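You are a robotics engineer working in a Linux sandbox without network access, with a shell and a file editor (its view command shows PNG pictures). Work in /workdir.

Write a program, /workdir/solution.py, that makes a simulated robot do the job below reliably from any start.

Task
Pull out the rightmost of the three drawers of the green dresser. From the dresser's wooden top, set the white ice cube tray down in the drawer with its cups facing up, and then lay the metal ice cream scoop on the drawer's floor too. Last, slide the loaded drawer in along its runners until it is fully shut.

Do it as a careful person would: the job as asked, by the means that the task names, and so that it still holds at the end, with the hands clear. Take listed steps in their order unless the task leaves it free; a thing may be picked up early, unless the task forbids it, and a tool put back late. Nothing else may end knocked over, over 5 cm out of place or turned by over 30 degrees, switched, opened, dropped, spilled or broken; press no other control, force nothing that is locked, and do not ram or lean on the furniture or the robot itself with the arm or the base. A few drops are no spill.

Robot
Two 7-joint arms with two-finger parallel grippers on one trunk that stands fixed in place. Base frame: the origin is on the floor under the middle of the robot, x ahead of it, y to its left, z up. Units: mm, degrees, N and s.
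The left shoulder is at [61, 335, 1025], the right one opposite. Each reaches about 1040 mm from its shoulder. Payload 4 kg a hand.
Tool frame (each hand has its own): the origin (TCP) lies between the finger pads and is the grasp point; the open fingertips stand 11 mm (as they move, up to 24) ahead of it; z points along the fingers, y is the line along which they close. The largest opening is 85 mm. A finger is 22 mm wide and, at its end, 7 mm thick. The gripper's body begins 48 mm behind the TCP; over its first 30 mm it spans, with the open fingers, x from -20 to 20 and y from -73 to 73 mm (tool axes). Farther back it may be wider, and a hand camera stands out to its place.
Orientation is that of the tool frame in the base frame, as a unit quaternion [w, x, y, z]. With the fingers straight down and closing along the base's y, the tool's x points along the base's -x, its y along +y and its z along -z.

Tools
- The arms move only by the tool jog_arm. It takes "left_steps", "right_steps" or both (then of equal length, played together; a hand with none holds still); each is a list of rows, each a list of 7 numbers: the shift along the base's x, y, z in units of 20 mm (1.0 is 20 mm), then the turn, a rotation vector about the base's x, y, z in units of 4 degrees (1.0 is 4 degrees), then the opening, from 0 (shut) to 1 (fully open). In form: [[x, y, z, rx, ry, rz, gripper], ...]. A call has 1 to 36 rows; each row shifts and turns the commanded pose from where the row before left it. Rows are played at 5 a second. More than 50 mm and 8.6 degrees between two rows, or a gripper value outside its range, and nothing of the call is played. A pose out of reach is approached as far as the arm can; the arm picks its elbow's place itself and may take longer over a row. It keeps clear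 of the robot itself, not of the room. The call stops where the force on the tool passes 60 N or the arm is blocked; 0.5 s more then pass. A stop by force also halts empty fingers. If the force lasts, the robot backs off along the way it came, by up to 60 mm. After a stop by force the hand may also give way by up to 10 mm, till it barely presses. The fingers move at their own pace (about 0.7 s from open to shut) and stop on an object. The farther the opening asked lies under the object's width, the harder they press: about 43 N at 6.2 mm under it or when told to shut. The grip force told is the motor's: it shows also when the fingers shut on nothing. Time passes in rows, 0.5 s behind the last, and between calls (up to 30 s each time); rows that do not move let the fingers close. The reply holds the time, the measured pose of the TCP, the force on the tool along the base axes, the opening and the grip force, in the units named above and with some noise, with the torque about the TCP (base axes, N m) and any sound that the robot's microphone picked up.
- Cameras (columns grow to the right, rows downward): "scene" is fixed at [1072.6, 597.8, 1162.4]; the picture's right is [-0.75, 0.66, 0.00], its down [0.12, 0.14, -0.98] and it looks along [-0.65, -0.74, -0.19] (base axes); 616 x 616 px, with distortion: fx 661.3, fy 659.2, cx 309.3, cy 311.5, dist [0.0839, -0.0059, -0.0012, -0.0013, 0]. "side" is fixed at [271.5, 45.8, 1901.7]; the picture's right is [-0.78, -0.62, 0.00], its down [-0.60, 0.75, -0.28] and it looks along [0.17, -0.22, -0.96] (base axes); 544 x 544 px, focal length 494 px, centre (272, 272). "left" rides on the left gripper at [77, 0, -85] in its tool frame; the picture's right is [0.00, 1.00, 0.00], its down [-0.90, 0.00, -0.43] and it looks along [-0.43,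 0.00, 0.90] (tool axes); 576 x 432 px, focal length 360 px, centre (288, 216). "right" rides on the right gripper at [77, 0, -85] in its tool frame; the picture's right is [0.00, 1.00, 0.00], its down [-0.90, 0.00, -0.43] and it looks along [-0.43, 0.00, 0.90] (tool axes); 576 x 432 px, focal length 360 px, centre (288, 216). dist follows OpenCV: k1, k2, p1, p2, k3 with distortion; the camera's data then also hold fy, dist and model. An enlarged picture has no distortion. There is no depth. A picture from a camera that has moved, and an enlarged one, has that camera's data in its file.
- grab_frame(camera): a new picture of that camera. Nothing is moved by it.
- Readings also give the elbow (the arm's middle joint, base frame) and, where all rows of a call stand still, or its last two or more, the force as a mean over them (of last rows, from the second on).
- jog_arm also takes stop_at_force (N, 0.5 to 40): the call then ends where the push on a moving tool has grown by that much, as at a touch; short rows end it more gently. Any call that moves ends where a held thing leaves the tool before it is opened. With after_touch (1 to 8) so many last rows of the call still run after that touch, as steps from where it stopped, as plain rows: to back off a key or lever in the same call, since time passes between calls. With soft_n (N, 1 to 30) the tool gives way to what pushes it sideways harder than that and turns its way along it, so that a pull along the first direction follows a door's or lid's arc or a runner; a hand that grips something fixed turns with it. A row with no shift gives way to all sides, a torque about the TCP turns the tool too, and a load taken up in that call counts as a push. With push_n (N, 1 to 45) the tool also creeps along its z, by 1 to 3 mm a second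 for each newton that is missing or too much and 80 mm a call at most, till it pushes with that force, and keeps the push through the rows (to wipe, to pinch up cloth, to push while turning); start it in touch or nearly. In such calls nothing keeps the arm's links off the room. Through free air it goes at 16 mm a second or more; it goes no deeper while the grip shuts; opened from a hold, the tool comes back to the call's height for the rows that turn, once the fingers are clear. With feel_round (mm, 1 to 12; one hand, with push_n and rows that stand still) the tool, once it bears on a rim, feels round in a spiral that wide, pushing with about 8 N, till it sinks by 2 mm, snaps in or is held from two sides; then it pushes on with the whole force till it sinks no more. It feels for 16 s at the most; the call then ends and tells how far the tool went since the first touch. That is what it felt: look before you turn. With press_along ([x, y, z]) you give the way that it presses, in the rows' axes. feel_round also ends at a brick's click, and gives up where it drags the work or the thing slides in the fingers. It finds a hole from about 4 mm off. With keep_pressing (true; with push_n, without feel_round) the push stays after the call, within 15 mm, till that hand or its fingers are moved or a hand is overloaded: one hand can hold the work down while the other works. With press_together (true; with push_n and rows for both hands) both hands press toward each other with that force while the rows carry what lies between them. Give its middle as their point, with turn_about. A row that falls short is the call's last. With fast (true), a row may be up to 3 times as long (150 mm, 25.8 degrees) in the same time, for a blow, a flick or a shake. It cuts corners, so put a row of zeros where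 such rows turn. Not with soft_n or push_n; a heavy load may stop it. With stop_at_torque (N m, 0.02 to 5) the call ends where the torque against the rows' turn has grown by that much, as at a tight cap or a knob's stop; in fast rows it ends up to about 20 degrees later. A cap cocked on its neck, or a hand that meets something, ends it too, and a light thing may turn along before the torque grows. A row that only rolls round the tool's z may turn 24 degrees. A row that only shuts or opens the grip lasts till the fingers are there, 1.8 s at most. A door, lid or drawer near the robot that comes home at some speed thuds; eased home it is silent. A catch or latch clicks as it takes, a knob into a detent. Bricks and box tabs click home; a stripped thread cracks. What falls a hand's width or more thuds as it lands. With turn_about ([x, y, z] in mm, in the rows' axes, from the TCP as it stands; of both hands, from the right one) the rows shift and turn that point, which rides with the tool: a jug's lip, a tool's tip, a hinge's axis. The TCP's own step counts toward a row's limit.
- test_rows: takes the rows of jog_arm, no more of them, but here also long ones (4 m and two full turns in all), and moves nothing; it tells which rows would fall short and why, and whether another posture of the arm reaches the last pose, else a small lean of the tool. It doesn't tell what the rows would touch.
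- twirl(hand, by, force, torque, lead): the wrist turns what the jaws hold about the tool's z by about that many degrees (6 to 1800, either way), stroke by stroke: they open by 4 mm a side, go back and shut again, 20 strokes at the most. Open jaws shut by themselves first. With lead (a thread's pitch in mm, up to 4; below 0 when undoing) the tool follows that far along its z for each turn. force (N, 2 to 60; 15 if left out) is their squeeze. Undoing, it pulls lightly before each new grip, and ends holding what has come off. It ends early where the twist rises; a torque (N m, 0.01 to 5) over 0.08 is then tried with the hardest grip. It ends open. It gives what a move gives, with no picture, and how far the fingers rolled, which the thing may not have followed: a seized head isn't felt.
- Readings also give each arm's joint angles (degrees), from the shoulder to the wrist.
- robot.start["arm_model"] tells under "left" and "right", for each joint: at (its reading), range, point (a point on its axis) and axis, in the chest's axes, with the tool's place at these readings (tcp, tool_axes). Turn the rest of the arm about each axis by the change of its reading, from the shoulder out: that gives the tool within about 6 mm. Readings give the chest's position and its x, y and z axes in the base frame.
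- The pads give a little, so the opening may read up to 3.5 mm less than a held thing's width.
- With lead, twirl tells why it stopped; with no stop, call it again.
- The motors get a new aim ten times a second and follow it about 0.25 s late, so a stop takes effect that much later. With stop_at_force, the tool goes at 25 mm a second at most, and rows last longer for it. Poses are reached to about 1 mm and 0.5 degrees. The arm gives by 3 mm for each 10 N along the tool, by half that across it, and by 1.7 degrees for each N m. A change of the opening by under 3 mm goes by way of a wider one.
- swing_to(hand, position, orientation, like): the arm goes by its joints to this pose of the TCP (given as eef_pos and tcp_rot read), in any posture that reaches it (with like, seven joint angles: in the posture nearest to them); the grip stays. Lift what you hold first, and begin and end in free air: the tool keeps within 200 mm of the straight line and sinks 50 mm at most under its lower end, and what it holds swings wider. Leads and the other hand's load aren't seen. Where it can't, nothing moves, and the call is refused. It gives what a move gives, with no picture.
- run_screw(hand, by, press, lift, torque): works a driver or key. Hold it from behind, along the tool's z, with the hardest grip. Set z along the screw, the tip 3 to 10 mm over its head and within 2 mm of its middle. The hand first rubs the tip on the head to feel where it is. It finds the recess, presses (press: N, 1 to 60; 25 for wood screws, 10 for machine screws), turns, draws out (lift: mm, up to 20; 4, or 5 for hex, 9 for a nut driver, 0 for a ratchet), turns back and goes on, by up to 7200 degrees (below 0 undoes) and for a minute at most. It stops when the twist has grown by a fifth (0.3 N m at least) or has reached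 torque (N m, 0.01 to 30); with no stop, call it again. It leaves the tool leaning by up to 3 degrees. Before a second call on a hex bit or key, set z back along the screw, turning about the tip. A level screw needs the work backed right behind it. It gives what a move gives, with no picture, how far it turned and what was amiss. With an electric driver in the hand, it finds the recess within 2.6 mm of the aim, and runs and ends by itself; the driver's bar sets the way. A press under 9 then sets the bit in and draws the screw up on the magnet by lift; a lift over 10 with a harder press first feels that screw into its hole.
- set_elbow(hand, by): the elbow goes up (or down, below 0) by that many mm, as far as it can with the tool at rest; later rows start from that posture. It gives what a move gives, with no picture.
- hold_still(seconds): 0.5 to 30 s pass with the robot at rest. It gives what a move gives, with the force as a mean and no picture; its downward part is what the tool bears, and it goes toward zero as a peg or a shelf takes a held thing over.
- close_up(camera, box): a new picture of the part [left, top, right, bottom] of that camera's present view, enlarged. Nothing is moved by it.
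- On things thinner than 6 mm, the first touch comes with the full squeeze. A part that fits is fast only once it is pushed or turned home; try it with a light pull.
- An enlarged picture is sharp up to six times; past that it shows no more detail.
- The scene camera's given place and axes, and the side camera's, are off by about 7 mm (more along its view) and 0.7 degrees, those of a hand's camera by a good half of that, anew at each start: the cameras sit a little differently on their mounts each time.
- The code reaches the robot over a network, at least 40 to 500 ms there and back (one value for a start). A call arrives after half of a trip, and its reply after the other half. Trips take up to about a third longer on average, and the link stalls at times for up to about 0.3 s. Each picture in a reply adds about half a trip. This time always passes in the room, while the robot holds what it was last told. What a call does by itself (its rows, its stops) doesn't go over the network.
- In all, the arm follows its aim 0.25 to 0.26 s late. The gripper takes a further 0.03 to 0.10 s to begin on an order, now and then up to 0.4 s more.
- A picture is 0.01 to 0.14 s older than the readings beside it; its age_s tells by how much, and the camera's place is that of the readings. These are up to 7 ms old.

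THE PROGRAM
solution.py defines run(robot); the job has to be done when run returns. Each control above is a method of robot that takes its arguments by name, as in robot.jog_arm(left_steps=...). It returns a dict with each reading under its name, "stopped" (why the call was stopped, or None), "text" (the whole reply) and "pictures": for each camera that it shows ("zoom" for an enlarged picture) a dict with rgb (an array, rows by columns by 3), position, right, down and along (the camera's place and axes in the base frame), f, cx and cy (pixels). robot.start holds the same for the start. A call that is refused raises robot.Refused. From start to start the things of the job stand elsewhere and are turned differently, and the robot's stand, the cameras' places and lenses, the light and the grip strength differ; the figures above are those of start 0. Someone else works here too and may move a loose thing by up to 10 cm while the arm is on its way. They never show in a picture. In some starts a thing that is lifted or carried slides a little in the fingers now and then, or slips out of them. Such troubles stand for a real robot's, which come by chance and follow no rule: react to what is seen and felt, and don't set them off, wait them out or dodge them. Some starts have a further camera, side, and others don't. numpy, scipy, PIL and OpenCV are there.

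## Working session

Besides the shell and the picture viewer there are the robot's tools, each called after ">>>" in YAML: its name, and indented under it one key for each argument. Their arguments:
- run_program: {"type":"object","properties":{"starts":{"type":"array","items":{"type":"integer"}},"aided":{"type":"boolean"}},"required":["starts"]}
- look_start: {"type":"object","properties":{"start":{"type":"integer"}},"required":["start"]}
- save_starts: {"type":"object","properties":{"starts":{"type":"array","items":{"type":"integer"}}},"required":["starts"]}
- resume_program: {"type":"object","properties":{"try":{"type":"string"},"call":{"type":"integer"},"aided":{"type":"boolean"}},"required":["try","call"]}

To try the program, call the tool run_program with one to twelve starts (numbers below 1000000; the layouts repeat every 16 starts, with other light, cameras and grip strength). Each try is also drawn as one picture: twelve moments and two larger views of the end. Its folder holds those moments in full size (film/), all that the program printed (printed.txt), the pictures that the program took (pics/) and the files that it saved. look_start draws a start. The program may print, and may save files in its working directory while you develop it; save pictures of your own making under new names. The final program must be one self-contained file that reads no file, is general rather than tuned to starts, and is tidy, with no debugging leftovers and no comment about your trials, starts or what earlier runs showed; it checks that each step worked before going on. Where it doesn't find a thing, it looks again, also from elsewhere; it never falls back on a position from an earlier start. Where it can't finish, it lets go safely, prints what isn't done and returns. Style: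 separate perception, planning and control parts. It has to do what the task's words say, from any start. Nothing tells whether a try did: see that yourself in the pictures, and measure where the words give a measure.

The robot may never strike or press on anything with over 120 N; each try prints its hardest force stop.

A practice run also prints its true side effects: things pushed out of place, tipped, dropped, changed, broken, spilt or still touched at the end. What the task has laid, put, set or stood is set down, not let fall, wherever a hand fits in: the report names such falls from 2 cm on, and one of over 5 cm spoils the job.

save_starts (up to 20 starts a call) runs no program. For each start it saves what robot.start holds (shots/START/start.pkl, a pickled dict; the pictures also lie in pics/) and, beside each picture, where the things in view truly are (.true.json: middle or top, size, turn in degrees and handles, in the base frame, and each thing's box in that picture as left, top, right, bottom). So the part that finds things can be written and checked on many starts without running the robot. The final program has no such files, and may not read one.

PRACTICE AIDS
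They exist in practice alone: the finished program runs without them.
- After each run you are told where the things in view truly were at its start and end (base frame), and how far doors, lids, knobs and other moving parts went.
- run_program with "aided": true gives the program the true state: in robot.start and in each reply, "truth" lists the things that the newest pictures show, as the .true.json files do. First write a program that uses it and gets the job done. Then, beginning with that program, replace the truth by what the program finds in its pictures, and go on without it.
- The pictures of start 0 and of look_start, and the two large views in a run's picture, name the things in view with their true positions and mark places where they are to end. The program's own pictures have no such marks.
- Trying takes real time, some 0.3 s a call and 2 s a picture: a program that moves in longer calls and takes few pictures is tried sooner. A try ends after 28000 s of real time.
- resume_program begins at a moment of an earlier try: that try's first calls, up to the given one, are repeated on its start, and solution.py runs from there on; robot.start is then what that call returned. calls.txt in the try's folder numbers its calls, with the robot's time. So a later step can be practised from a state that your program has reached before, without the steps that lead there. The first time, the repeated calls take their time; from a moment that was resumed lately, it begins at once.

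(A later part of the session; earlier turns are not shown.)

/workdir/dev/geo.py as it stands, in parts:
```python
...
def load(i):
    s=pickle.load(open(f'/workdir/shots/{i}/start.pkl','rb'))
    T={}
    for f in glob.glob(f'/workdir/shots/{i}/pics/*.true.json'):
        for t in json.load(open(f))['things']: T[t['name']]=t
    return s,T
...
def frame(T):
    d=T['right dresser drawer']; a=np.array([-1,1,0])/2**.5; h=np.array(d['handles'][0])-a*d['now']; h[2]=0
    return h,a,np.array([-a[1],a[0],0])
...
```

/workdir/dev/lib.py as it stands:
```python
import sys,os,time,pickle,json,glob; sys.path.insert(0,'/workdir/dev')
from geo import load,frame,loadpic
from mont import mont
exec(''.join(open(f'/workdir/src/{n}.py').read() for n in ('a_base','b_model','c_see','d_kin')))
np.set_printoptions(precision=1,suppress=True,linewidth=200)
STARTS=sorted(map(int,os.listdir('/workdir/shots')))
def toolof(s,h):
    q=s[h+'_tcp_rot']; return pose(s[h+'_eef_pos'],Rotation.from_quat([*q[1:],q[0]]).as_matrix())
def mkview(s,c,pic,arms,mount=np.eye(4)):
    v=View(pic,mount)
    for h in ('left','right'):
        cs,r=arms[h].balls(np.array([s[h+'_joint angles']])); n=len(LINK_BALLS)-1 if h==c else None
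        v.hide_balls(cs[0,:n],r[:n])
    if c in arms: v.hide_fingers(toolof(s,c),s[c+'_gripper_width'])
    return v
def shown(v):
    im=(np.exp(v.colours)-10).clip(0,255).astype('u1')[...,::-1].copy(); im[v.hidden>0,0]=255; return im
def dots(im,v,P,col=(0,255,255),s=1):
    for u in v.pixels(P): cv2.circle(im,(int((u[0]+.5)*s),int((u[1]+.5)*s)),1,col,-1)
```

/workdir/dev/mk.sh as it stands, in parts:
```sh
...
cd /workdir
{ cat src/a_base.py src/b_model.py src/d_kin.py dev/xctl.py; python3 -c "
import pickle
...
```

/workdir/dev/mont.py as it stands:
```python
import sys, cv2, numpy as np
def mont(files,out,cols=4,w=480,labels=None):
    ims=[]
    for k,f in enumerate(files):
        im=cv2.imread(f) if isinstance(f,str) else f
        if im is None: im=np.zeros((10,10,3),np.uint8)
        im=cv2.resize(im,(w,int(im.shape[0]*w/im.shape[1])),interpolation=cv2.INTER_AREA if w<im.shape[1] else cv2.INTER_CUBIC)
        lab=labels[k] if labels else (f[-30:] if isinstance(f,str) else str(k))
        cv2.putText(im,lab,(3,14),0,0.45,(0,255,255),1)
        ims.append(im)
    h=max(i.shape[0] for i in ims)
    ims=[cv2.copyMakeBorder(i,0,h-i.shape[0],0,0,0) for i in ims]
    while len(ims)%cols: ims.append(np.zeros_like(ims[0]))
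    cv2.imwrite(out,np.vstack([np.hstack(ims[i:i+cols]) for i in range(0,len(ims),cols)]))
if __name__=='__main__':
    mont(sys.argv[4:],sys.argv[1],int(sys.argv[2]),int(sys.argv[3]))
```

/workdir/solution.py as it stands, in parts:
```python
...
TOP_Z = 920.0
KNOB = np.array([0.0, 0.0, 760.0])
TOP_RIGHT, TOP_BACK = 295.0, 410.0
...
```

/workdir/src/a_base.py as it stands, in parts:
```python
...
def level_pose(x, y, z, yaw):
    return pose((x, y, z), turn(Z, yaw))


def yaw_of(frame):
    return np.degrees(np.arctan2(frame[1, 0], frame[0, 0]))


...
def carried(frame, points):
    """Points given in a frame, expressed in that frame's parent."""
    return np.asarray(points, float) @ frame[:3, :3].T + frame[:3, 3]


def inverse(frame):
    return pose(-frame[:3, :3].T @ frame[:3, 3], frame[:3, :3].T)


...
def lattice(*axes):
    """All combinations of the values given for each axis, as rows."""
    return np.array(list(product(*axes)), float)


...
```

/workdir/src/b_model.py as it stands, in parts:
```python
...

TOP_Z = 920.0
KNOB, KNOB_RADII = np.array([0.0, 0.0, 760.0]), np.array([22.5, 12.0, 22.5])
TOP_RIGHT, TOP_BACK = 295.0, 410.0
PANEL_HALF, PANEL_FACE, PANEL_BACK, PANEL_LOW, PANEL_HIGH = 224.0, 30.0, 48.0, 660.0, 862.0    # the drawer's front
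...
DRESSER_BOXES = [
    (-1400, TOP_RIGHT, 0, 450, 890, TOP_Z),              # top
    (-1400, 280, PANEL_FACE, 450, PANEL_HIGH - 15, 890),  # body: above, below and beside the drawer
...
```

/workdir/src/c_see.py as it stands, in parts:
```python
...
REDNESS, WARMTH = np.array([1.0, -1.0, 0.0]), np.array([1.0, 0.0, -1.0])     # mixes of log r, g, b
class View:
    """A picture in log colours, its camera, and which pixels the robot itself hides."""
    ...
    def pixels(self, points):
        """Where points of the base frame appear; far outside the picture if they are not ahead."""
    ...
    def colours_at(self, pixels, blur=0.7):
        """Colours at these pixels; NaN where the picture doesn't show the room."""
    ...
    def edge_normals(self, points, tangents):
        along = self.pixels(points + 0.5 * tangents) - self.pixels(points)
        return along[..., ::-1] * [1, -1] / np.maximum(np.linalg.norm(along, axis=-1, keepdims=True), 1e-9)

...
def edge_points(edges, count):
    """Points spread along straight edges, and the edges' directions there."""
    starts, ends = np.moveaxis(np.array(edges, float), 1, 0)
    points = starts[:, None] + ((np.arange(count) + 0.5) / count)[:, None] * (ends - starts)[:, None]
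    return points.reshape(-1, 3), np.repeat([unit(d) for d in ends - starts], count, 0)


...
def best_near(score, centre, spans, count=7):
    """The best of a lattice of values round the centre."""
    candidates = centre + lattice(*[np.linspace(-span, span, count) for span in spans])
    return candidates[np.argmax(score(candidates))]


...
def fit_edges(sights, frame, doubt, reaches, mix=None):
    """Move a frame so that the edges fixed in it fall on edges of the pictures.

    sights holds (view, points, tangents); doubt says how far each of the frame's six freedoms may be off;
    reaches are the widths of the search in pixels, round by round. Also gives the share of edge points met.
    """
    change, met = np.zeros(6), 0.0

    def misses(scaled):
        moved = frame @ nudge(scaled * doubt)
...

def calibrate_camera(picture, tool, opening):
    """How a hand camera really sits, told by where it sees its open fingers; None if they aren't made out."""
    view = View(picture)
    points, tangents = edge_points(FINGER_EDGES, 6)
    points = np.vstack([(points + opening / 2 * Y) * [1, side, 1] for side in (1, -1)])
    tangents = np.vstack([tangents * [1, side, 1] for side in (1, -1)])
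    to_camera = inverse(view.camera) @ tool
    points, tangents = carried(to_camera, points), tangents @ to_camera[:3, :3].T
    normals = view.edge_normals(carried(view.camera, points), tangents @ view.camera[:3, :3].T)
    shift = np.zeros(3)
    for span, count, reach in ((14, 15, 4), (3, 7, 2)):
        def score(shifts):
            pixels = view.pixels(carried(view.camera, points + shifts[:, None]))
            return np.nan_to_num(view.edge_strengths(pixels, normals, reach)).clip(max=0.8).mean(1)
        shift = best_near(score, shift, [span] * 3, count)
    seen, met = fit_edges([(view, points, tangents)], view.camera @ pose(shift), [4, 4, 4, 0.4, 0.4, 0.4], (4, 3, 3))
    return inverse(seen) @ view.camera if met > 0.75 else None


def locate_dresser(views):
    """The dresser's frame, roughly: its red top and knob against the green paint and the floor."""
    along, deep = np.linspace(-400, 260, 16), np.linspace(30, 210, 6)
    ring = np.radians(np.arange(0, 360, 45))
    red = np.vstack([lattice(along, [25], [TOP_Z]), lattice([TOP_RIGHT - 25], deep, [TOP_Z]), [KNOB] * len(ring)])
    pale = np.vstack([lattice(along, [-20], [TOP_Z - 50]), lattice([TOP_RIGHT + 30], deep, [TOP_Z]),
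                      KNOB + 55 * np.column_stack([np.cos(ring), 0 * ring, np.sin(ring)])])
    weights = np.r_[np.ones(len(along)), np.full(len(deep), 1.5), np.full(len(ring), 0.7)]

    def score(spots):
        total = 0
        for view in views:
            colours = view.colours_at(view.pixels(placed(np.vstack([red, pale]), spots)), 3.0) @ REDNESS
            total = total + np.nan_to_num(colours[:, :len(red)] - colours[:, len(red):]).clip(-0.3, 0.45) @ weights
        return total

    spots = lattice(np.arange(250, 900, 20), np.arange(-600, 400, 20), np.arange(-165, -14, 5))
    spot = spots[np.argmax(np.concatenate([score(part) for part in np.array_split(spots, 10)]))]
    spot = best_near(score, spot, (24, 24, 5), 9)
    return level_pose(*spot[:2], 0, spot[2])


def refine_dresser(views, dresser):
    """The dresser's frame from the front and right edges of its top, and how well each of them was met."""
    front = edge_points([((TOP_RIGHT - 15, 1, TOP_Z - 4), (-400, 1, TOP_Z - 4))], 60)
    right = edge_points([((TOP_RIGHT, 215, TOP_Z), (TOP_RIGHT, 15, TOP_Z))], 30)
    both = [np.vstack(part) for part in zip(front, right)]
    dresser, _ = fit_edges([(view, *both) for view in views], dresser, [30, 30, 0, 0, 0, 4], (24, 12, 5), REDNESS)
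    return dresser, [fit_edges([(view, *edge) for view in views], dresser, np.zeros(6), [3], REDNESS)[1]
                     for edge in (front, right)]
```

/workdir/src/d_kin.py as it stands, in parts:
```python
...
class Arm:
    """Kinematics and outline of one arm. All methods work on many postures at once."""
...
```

View /workdir/dev/o.png

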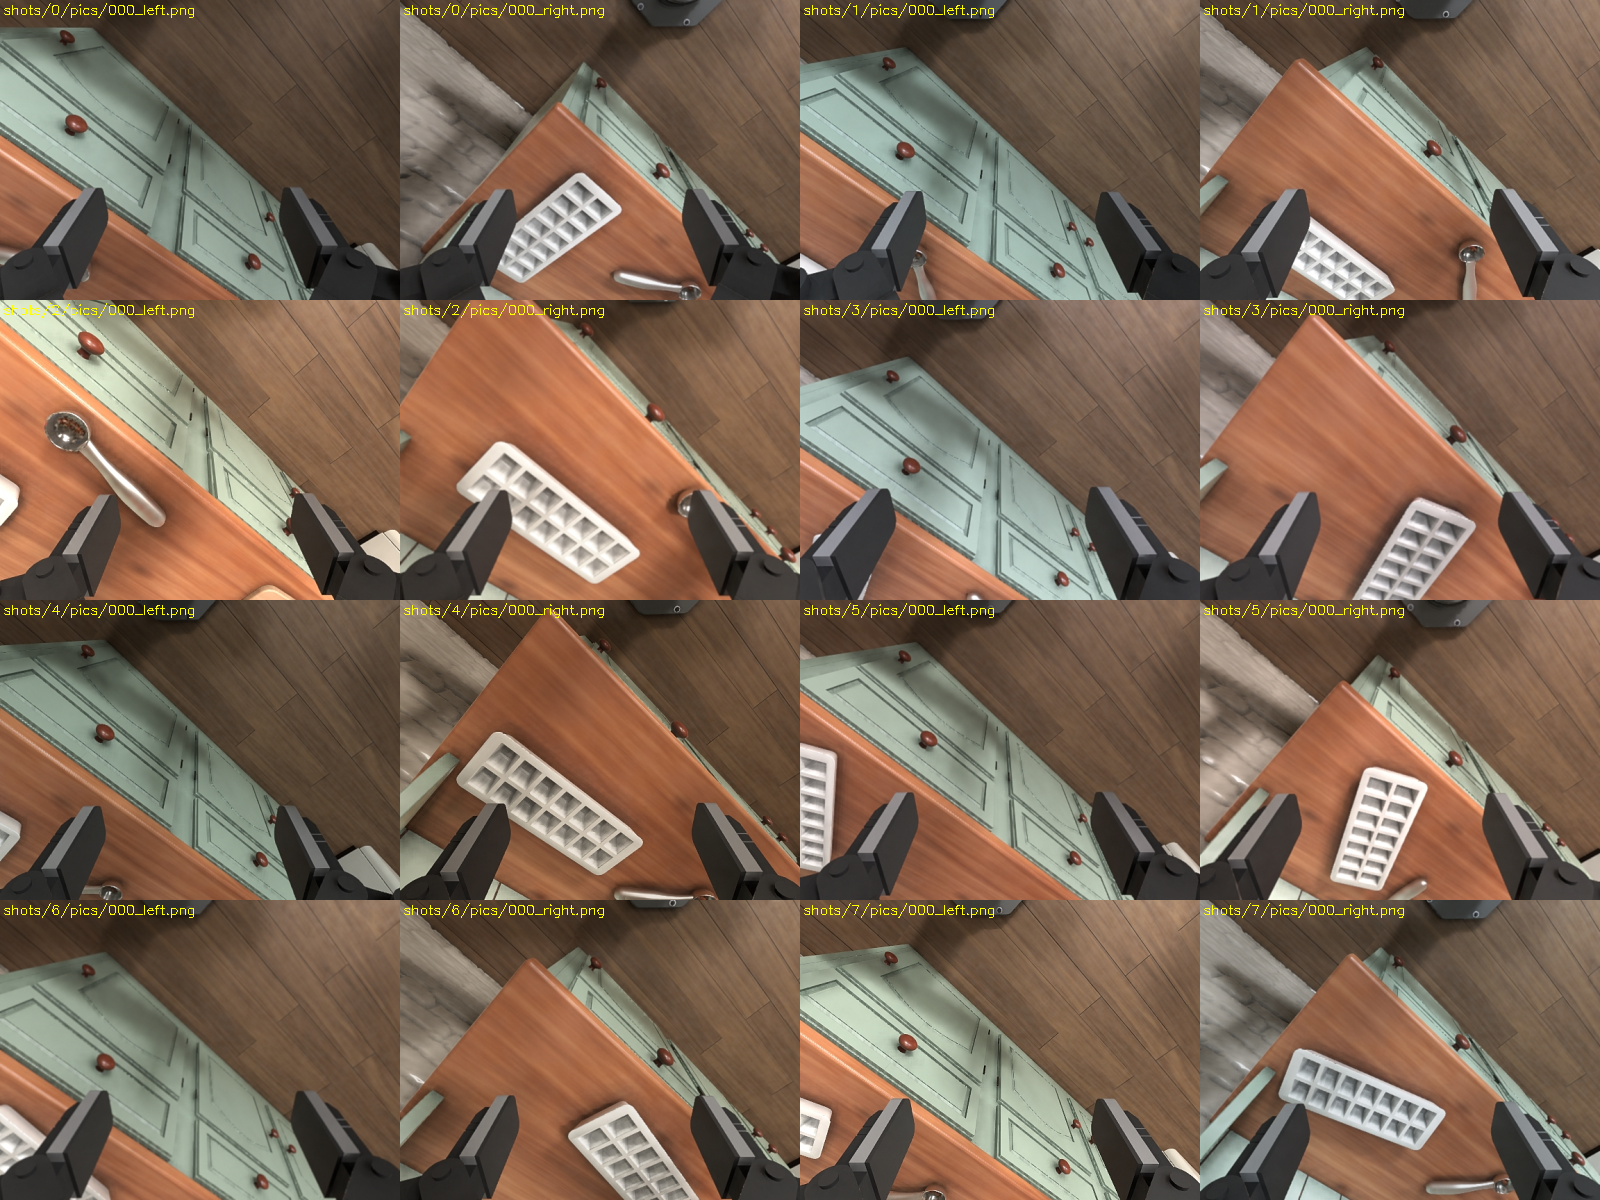

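```bash
cd /workdir/dev && cat > t10.py <<'EOF'
from lib import *
ims=[]
for i in (0,3,5,12):
    s,T=load(i); h,a,u=frame(T); D=level_pose(h[0],h[1],0,-135); arms={h:Arm(s,h) for h in ('left','right')}
    M={h:calibrate_camera(s['pictures'][h],toolof(s,h),s[h+'_gripper_width']) for h in arms}
    V={c:mkview(s,c,s['pictures'][c],arms,M.get(c,np.eye(4))) for c in ('left','right')}
    front = edge_points([((TOP_RIGHT - 15, 1, TOP_Z - 4), (-400, 1, TOP_Z - 4))], 60)
    right = edge_points([((TOP_RIGHT, 215, TOP_Z), (TOP_RIGHT, 15, TOP_Z))], 30)
    for c,v in V.items():
        im=cv2.resize(shown(v),None,fx=2,fy=2,interpolation=cv2.INTER_CUBIC)
        for P,Tg in (front,right):
            px=v.pixels(carried(D,P)); n=v.edge_normals(carried(D,P),Tg@D[:3,:3].T)
            for p,q in list(zip(px,n))[::3]:
                cv2.line(im,tuple(((p+.5)*2).astype(int).tolist()),tuple(((p+.5+8*q)*2).astype(int).tolist()),(255,255,0),1)
        dots(im,v,carried(D,[KNOB]),s=2)
        ims.append(im)
mont(ims[:4],'o.png',2,900)
EOF
python3 t10.py
```

```text
(no output)
```

View /workdir/dev/o.png

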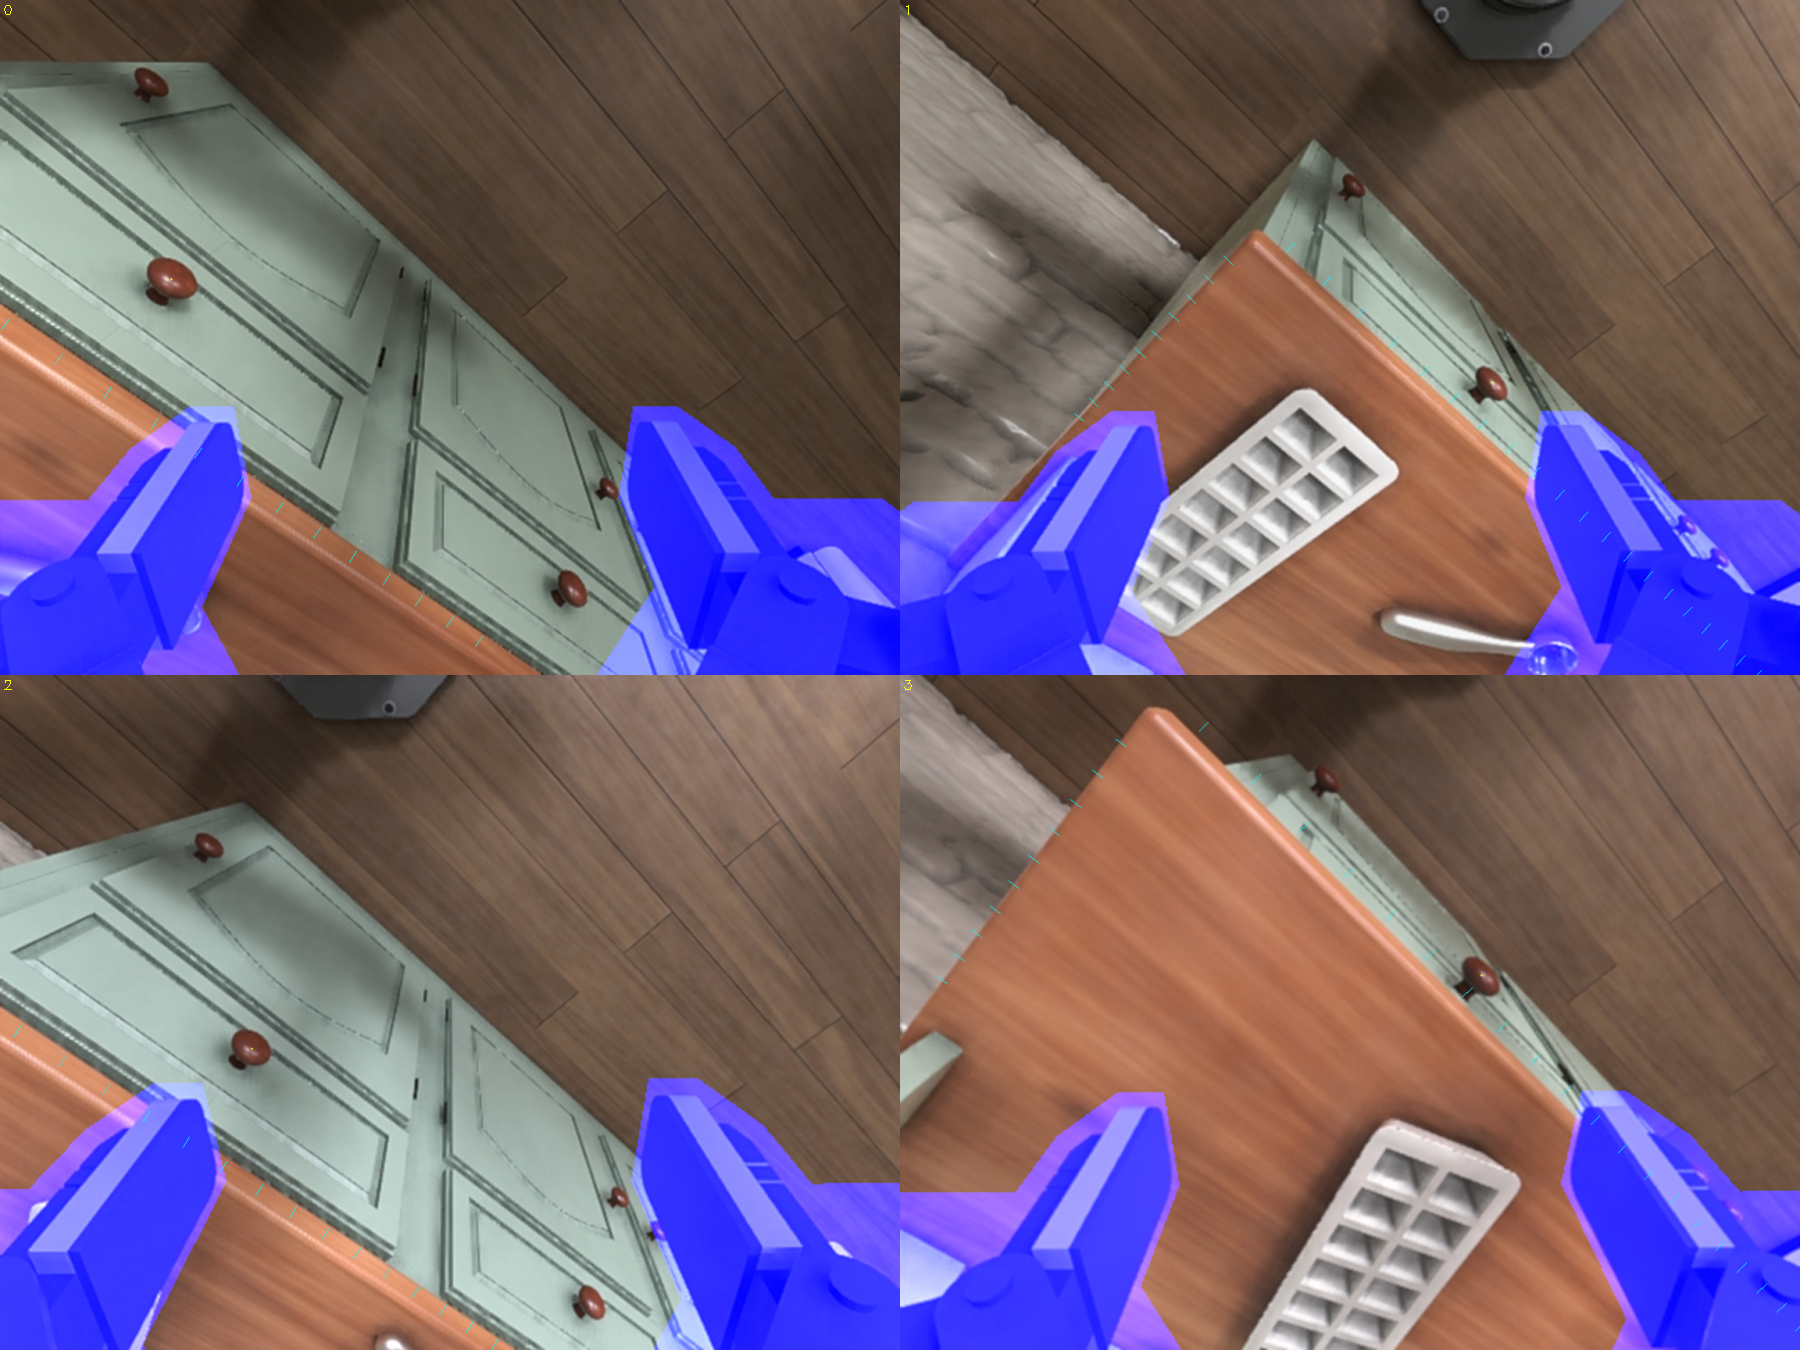

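```bash
cd /workdir/dev && cat > cache.py <<'EOF'
from lib import *
out={}
for i in STARTS:
    s,T=load(i)
    out[i]={h:calibrate_camera(s['pictures'][h],toolof(s,h),s[h+'_gripper_width']) for h in ('left','right')}
pickle.dump(out,open('mounts.pkl','wb'))
EOF
python3 cache.py
cat >> lib.py <<'EOF'
def setup(i,cams=('left','right')):
    s,T=load(i); h,a,u=frame(T); D=level_pose(h[0],h[1],0,-135); arms={h:Arm(s,h) for h in ('left','right')}
    M=pickle.load(open('/workdir/dev/mounts.pkl','rb'))[i]
    V={c:mkview(s,c,s['pictures'][c],arms,M[c] if M.get(c) is not None else np.eye(4)) for c in cams}
    return s,T,D,arms,V
EOF
cat > t11.py <<'EOF'
from lib import *
res=[];res2=[]
for i in STARTS:
    s,T,D,arms,V=setup(i)
    for c,v in V.items():
        C=carried(inverse(D),v.camera[:3,3])
        xs=np.arange(-300,280,5.); ys=np.arange(-40,60,.5)
        P=lattice(xs,ys,[920]).reshape(len(xs),len(ys),3)
        r=v.colours_at(v.pixels(carried(D,P)))@REDNESS
        g=np.nanmean(r[:,4:]-r[:,:-4],0); ok=np.isfinite(r).all(1).sum()
        if ok>20:
            y=ys[2:-2][np.nanargmax(g)]; res.append((np.degrees(np.arctan2(y-C[1],C[2]-920)),y))
        ys=np.arange(30,210,5.); xs=np.arange(260,340,.5)
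        P=lattice(xs,ys,[920]).reshape(len(xs),len(ys),3)
        r=v.colours_at(v.pixels(carried(D,P)))@REDNESS
        if np.isfinite(r).all(0).sum()>20:
            g=np.nanmean(r[:-4]-r[4:],1); x=xs[2:-2][np.nanargmax(g)]; res2.append((np.degrees(np.arctan2(C[0]-x,C[2]-920)),x))
print(np.array(sorted(res)).T); print(np.array(sorted(res2)).T)
EOF
python3 t11.py 2>/dev/null
```

```text
[[-10.8  -2.5   1.3   1.9   2.    2.3   3.6   4.    4.2   4.3   4.4   4.5   4.6   5.2   5.5   6.    6.    6.9   7.3   9.4   9.7   9.8  10.2  11.1  11.9  12.1  12.4  12.4  12.6  12.7  12.7  13.7
   13.8  14.   15.3  15.5  16.2  16.2  16.2  16.9  16.9  17.5  17.9  17.9  18.   18.6  19.8  20.6  21.   21.3  21.5  22.8  23.   23.   23.   25.1  25.2  28.   34.2  34.3  34.7  35.2  35.2  35.3
   35.5  35.8  36.1  36.5  36.5  36.8  37.1  37.4  37.6  38.3  38.4  38.6  38.9  38.9  39.   39.3  39.3  39.3  39.6  39.6  39.7  39.7  39.8  40.1  40.2  41.1  41.4  41.5  41.8  42.   42.2  42.4
   42.4  43.   43.1  43.1  43.4  43.4  43.7  43.9  44.   44.5  44.6  44.9  45.9]
 [  7.   12.5  -2.5   5.5   5.5  12.5   6.    5.5   6.    4.5   6.    5.    5.5   5.    4.    4.5   4.5   5.    4.    4.    5.    3.    3.5   2.5   1.    2.5   2.    2.5   1.5   2.    1.5   2.5
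    2.    2.    0.5   1.5   1.   -0.5   1.    0.5   0.5   0.5  -1.   -0.5   1.   -0.5  -2.5  -1.5  -3.   -1.5  -2.   -3.   -4.   -3.5  -3.   -5.   -3.5  -6.5  -9.5 -10.5 -12.  -11.  -12.  -12.
   -9.5 -11.5 -12.5 -13.  -13.  -13.5 -12.5 -13.  -14.  -14.  -15.  -13.5 -15.  -15.5 -13.5 -15.5 -15.  -15.  -14.  -16.  -16.5 -15.5 -16.  -16.  -17.  -17.5 -18.  -16.5 -18.  -18.5 -17.5 -19.
  -18.  -19.  -18.  -20.  -19.5 -19.5 -19.5 -18.5 -18.5 -20.  -19.  -20.5 -20.5]]
[[-17.4 -15.  -14.7 -14.3 -13.8 -11.5 -10.6 -10.4 -10.4  -9.6  -9.2  -8.6  -8.6  -8.2  -7.9  -7.7  -7.6  -7.1  -6.9  -6.9  -6.5  -6.4  -6.4  -6.2  -6.   -5.8  -5.6  -5.5  -5.5  -5.4  -5.   -4.7
   -4.5  -3.7  -3.7  -3.6  -3.3  -2.5  -2.4  -1.9  -1.4  -1.2  -0.8  -0.6   0.3   0.6   1.3   2.4   2.4   3.8   3.8   6.2   6.3]
 [297.  297.  297.5 297.5 298.  298.  297.5 297.5 297.5 298.5 297.5 299.  298.  299.  297.5 297.5 298.  298.5 299.  302.  297.5 298.5 298.5 299.  298.5 298.  298.5 299.  298.5 298.5 299.  298.
  297.5 298.5 297.5 298.5 298.  297.5 299.5 297.5 299.  298.5 297.5 299.  300.  299.5 298.5 299.5 299.5 299.5 299.5 300.  301. ]]
```

```bash
cd /workdir && python3 - <<'EOF'
import re
p='src/b_model.py'; s=open(p).read()
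s=s.replace("TOP_Z = 920.0\n","TOP_Z, TOP_UNDER = 920.0, 893.0\n").replace("TOP_RIGHT, TOP_BACK = 295.0, 410.0","TOP_FRONT, TOP_RIGHT, TOP_BACK = 7.5, 298.5, 410.0")
s=s.replace("(-1400, TOP_RIGHT, 0, 450, 890, TOP_Z),              # top","(-1400, TOP_RIGHT, TOP_FRONT, 450, 890, TOP_Z),      # top")
open(p,'w').write(s)
p='src/c_see.py'; s=open(p).read()
i=s.index("def refine_dresser")
s=s[:i]+'''def refine_dresser(views, dresser):
    """The dresser's frame from the front and right edges of its top; None unless both are made out."""
    def front(view):
        z = TOP_UNDER if carried(inverse(dresser), view.camera[:3, 3])[1] < TOP_FRONT else TOP_Z - 4
        return view, *edge_points([((TOP_RIGHT - 15, TOP_FRONT, z), (-400, TOP_FRONT, z))], 70)

    def right(view):
        return view, *edge_points([((TOP_RIGHT, 215, TOP_Z - 4), (TOP_RIGHT, 20, TOP_Z - 4))], 40)

    fronts, rights = [front(view) for view in views], [right(view) for view in views]
    fitted, _ = fit_edges(fronts + rights, dresser, [30, 30, 0, 0, 0, 4], (32, 16, 6), REDNESS)
    met = [fit_edges(sights, fitted, np.zeros(6), [4], REDNESS)[1] for sights in (fronts, rights)]
    return fitted, met
'''
open(p,'w').write(s)
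EOF
cd dev && cat > t9.py <<'EOF'
from lib import *
out=[]
for i in STARTS:
    s,T,D,arms,V=setup(i,('left','right','scene'))
    t1=time.time(); d=locate_dresser(list(V.values())); t2=time.time()
    e=inverse(D)@d; d2,met=refine_dresser([V['left'],V['right']],d); e2=inverse(D)@d2
    out.append([*e[:2,3],yaw_of(e),*e2[:2,3],yaw_of(e2),*met])
    if np.abs(e2[:2,3]).max()>3 or min(met)<.5 or np.abs(e[:2,3]).max()>25: print(i,np.array(out[-1]),round(t2-t1,1))
out=np.array(out); print(np.median(out,0),out.std(0),np.abs(out).max(0),out.min(0))
EOF
python3 t9.py; ls ../runs/002_start0/pics ../runs/00[3567]_start0/pics | grep -v json | tr '\n' ' '; cat ../runs/007_start0/pics/084_right.json | head -c 1500
```

```text
29 [ 0.7 -3.5  3.7  3.6  8.3  1.6  0.4  0.5] 3.1
1010 [ 7.1 -9.9  2.5  1.9 -7.5 -0.9  0.3  0.8] 3.0
[ 2.8 -1.4  2.5  0.4 -0.   0.1  1.   1. ] [7.5 6.6 2.4 0.8 1.6 0.3 0.1 0.1] [14.1 21.2  7.5  3.6  8.3  1.6  1.   1. ] [-14.1  -9.9  -3.7  -0.7  -7.5  -0.9   0.3   0.5]
../runs/002_start0/pics: 000_left.png 000_right.png 000_scene.png 000_side.png 006_right.png 008_right.png 009_scene.png 011_right.png 013_right.png 015_zoom.png 024_scene.png 025_side.png 031_right.png 032_scene.png 033_side.png 035_right.png 038_right.png 040_right.png 044_right.png 046_right.png  ../runs/003_start0/pics: 000_left.png 000_right.png 000_scene.png 000_side.png 006_left.png 009_left.png 011_left.png 013_scene.png 015_left.png 022_scene.png 025_scene.png 026_side.png 027_left.png 033_right.png 037_right.png 038_scene.png  ../runs/005_start0/pics: 041_scene.png 042_side.png 050_right.png 053_right.png 056_right.png 061_right.png 066_right.png 067_scene.png 071_right.png 076_right.png  ../runs/006_start0/pics: 077_right.png 078_side.png 085_right.png 088_right.png 090_right.png 095_right.png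 102_right.png 105_right.png 107_right.png 112_right.png 119_right.png 121_right.png 124_right.png 128_right.png 135_right.png 138_right.png 140_right.png 145_right.png 152_right.png 154_right.png 156_right.png 161_right.png 168_right.png 170_right.png 172_right.png 177_right.png  ../runs/007_start0/pics: 078_right.png 079_side.png 084_right.png 086_right.png 090_right.png 093_right.png 096_right.png 101_right.png 108_right.png 111_right.png 114_right.png 117_right.png 120_right.png 125_right.png {"position": [736.7, -155.8, 1099.2], "right": [0.9653, -0.261, 0.0032], "down": [-0.2367, -0.87, 0.4327], "along": [-0.1102, -0.4184, -0.9015], "f": 359.6, "cx": 288.0, "cy": 216.0, "age_s": 0.044}
```

```bash
cd /workdir/dev && cat > t12.py <<'EOF'
from lib import *
M=pickle.load(open('mounts.pkl','rb'))
A=np.array([[*m[:3,3],*Rotation.from_matrix(m[:3,:3]).as_rotvec(degrees=True)] for d in M.values() for m in d.values() if m is not None])
np.set_printoptions(precision=2)
print(A.mean(0),A.std(0),np.abs(A).max(0))
ims=[]
for i in (29,1010):
    s,T,D,arms,V=setup(i)
    for c,v in V.items():
        m=M[i][c]
        if m is not None: print(i,c,m[:3,3],Rotation.from_matrix(m[:3,:3]).as_rotvec(degrees=True))
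        v.hidden[:]=0
        im=cv2.resize(shown(v),None,fx=2,fy=2,interpolation=cv2.INTER_CUBIC)
        P,_=edge_points([((TOP_RIGHT - 15, TOP_FRONT, 893), (-400, TOP_FRONT, 893)),((TOP_RIGHT, 215, TOP_Z - 4), (TOP_RIGHT, 20, TOP_Z - 4))],40)
        dots(im,v,carried(D,np.vstack([P,KNOB])),s=2)
        P,_=edge_points(FINGER_EDGES,6); P=np.vstack([(P+s[c+'_gripper_width']/2*Y)*[1,k,1] for k in (1,-1)])
        dots(im,v,carried(toolof(s,c),P),s=2)
        ims.append(im)
mont(ims[:4],'o.png',2,900)
EOF
python3 t12.py
```

```text
[ 0.15 -0.06 -0.98  0.01  0.03  0.01] [2.86 2.62 4.31 0.26 0.23 0.24] [ 7.55  7.51 11.34  0.63  0.59  0.64]
29 left [-4.88  3.79 -0.89] [0.31 0.57 0.18]
29 right [ 2.43 -1.33  0.05] [0.03 0.42 0.02]
1010 left [-0.21  4.52 -6.67] [0.08 0.15 0.13]
```

View /workdir/dev/o.png

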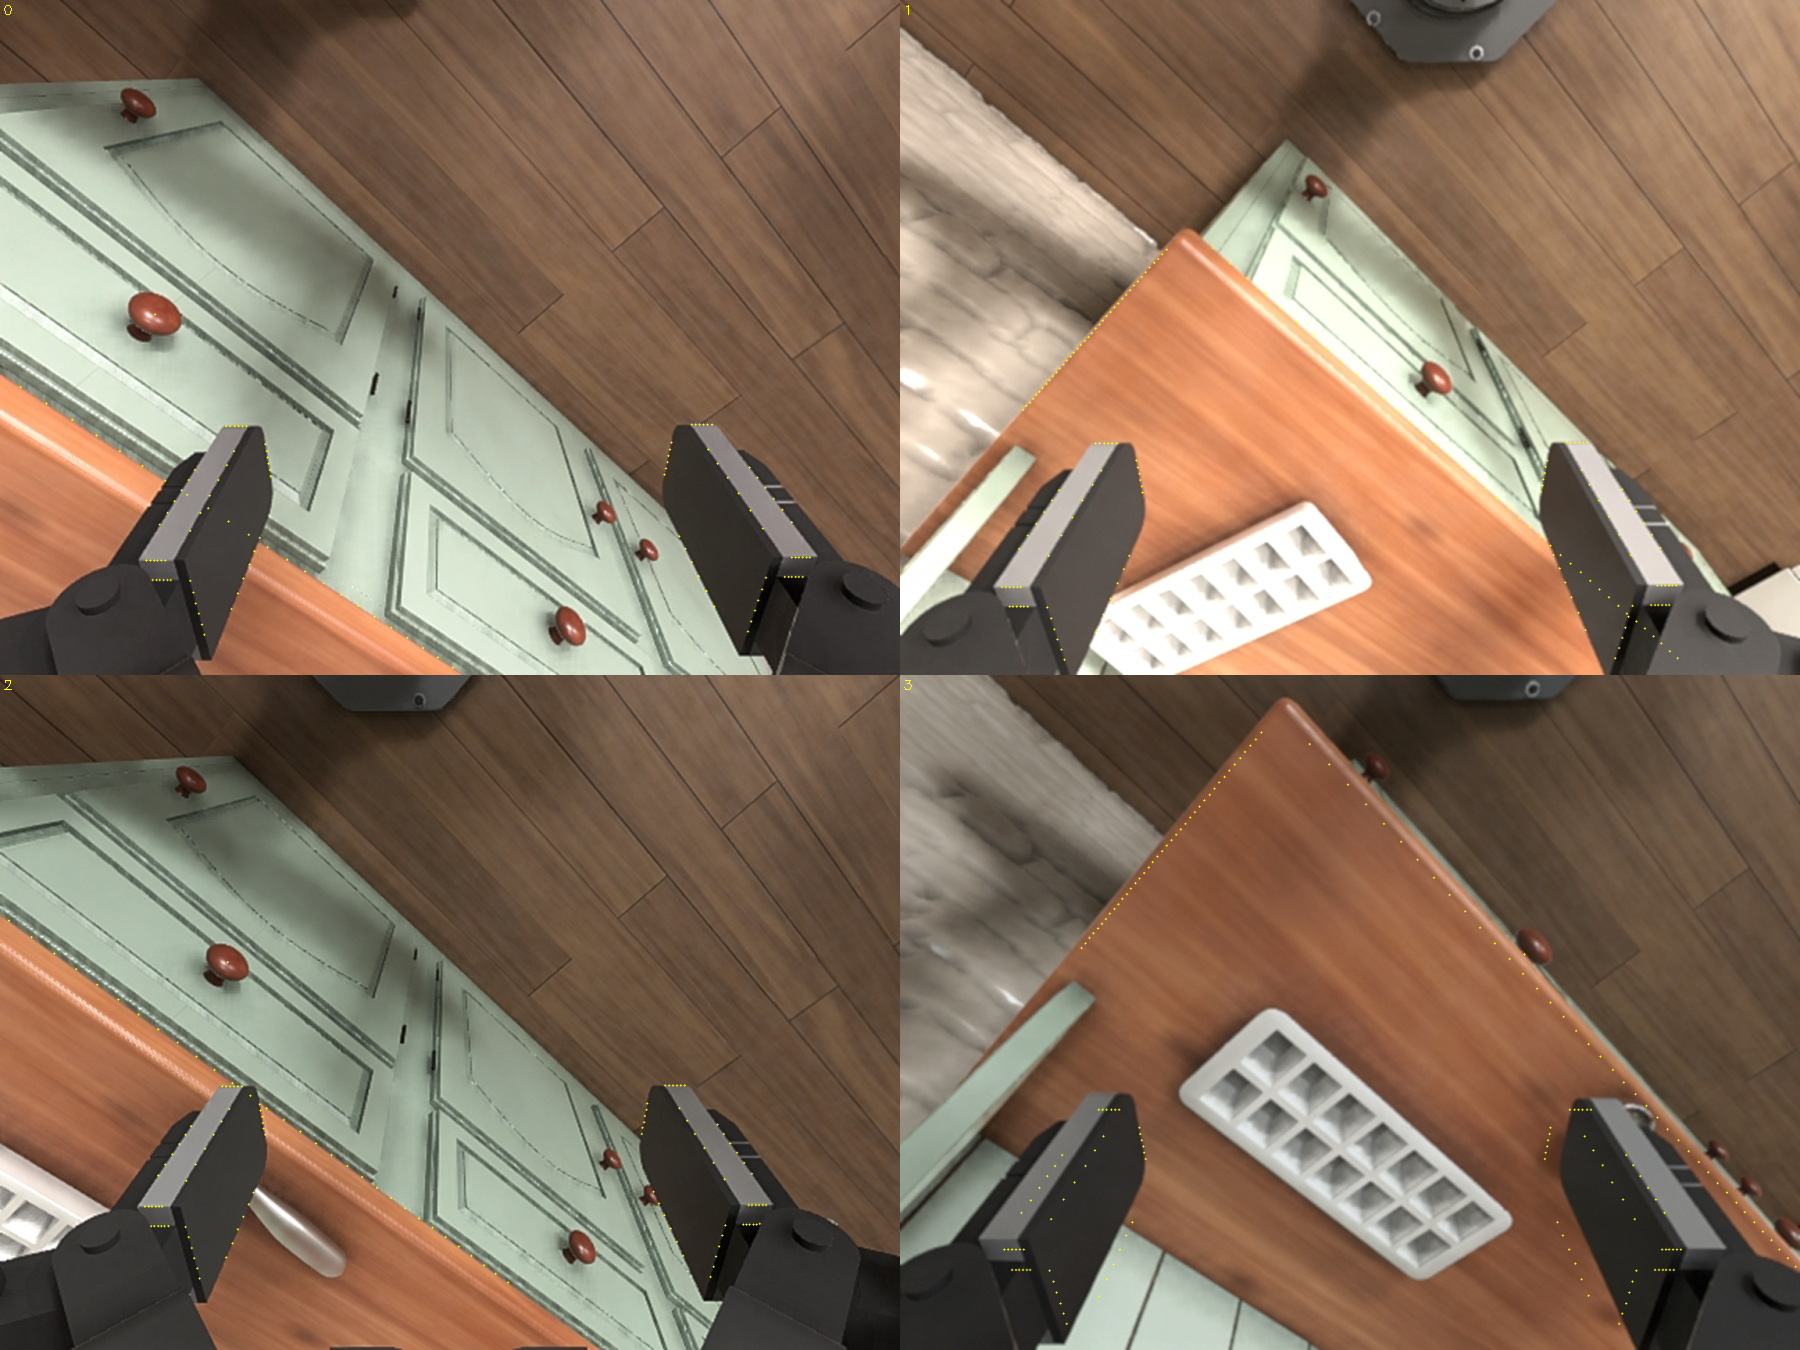

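```bash
cd /workdir && python3 - <<'EOF'
p='src/c_see.py'; s=open(p).read()
s=s.replace("for span, count, reach in ((14, 15, 4), (3, 7, 2)):","for spans, count, reach in (((13, 13, 20), 17, 4), ((3, 3, 5), 7, 2)):").replace("best_near(score, shift, [span] * 3, count)","best_near(score, shift, spans, count)")
s=s.replace("(32, 16, 6), REDNESS)","(32, 16, 6), WARMTH)").replace("[4], REDNESS)","[4], WARMTH)")
open(p,'w').write(s)
EOF
cd dev && python3 cache.py && python3 -c "
import pickle;M=pickle.load(open('mounts.pkl','rb'));print([(i,h) for i in M for h in M[i] if M[i][h] is None], M[1010]['right'])" && python3 t9.py
```

```text
[(1010, 'right')] None
1010 [ 7.1 -9.9  2.5  2.1 -8.1 -0.8  0.3  0.9] 2.4
[ 2.8 -2.1  2.5  0.3  0.1  0.1  1.   1. ] [7.5 6.6 2.3 0.7 1.3 0.2 0.1 0. ] [14.1 21.2  7.5  2.1  8.1  0.8  1.   1. ] [-14.1  -9.9  -3.7  -0.9  -8.1  -0.8   0.3   0.8]
```

```bash
cd /workdir/dev && cat > t13.py <<'EOF'
from lib import *
import inspect
src=open('/workdir/src/c_see.py').read()
i=src.index('def calibrate_camera'); j=src.index('def locate_dresser')
exec(src[i:j].replace("    seen, met =","    print(shift)\n    seen, met =").replace("return inverse(seen) @ view.camera if met > 0.75 else None","return inverse(seen) @ view.camera, met"))
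s,T=load(1010); c='right'
m,met=calibrate_camera(s['pictures'][c],toolof(s,c),s[c+'_gripper_width']); print(m,met,s[c+'_gripper_width'],s['pictures'][c]['f'])
v=View(s['pictures'][c],m)
im=cv2.resize(shown(v),None,fx=3,fy=3,interpolation=cv2.INTER_CUBIC)
P,_=edge_points(FINGER_EDGES,6); P=np.vstack([(P+s[c+'_gripper_width']/2*Y)*[1,k,1] for k in (1,-1)])
dots(im,v,carried(toolof(s,c),P),s=3); cv2.imwrite('o.png',im[700:])
exec(src[i:j].replace("return inverse(seen) @ view.camera if met > 0.75 else None","return inverse(seen) @ view.camera, met"))
r=[]
for i in STARTS:
    s,T=load(i)
    for c in ('left','right'): r.append(calibrate_camera(s['pictures'][c],toolof(s,c),s[c+'_gripper_width'])[1])
np.set_printoptions(precision=2);print(np.sort(r))
EOF
python3 t13.py
```

```text
[ 0.6 -3.2 -6.7]
[[ 1.  -0.  -0.   1.5]
 [ 0.   1.   0.   3.1]
 [ 0.  -0.   1.   6.8]
 [ 0.   0.   0.   1. ]] 0.7395833333333334 85.3 359.6
[0.74 0.76 0.91 0.92 0.93 0.93 0.94 0.95 0.95 0.95 0.95 0.95 0.96 0.96 0.96 0.96 0.96 0.96 0.96 0.96 0.96 0.96 0.96 0.97 0.97 0.97 0.97 0.97 0.97 0.97 0.97 0.97 0.97 0.97 0.97 0.97 0.97 0.97 0.97
 0.97 0.97 0.97 0.97 0.97 0.97 0.97 0.97 0.97 0.97 0.98 0.98 0.98 0.98 0.98 0.98 0.98 0.98 0.98 0.98 0.98 0.98 0.98 0.98 0.98 0.98 0.98 0.98 0.98 0.98 0.98 0.98 0.98 0.98 0.98 0.98 0.98 0.98 0.98
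 0.98 0.98 0.98 0.98 0.98 0.98 0.98 0.98 0.98 0.98 0.98 0.98 0.98 0.98 0.98 0.99 0.99 0.99 0.99 0.99 0.99 0.99 0.99 0.99 0.99 0.99 0.99 0.99 0.99 0.99 0.99 0.99 0.99 1.  ]
```

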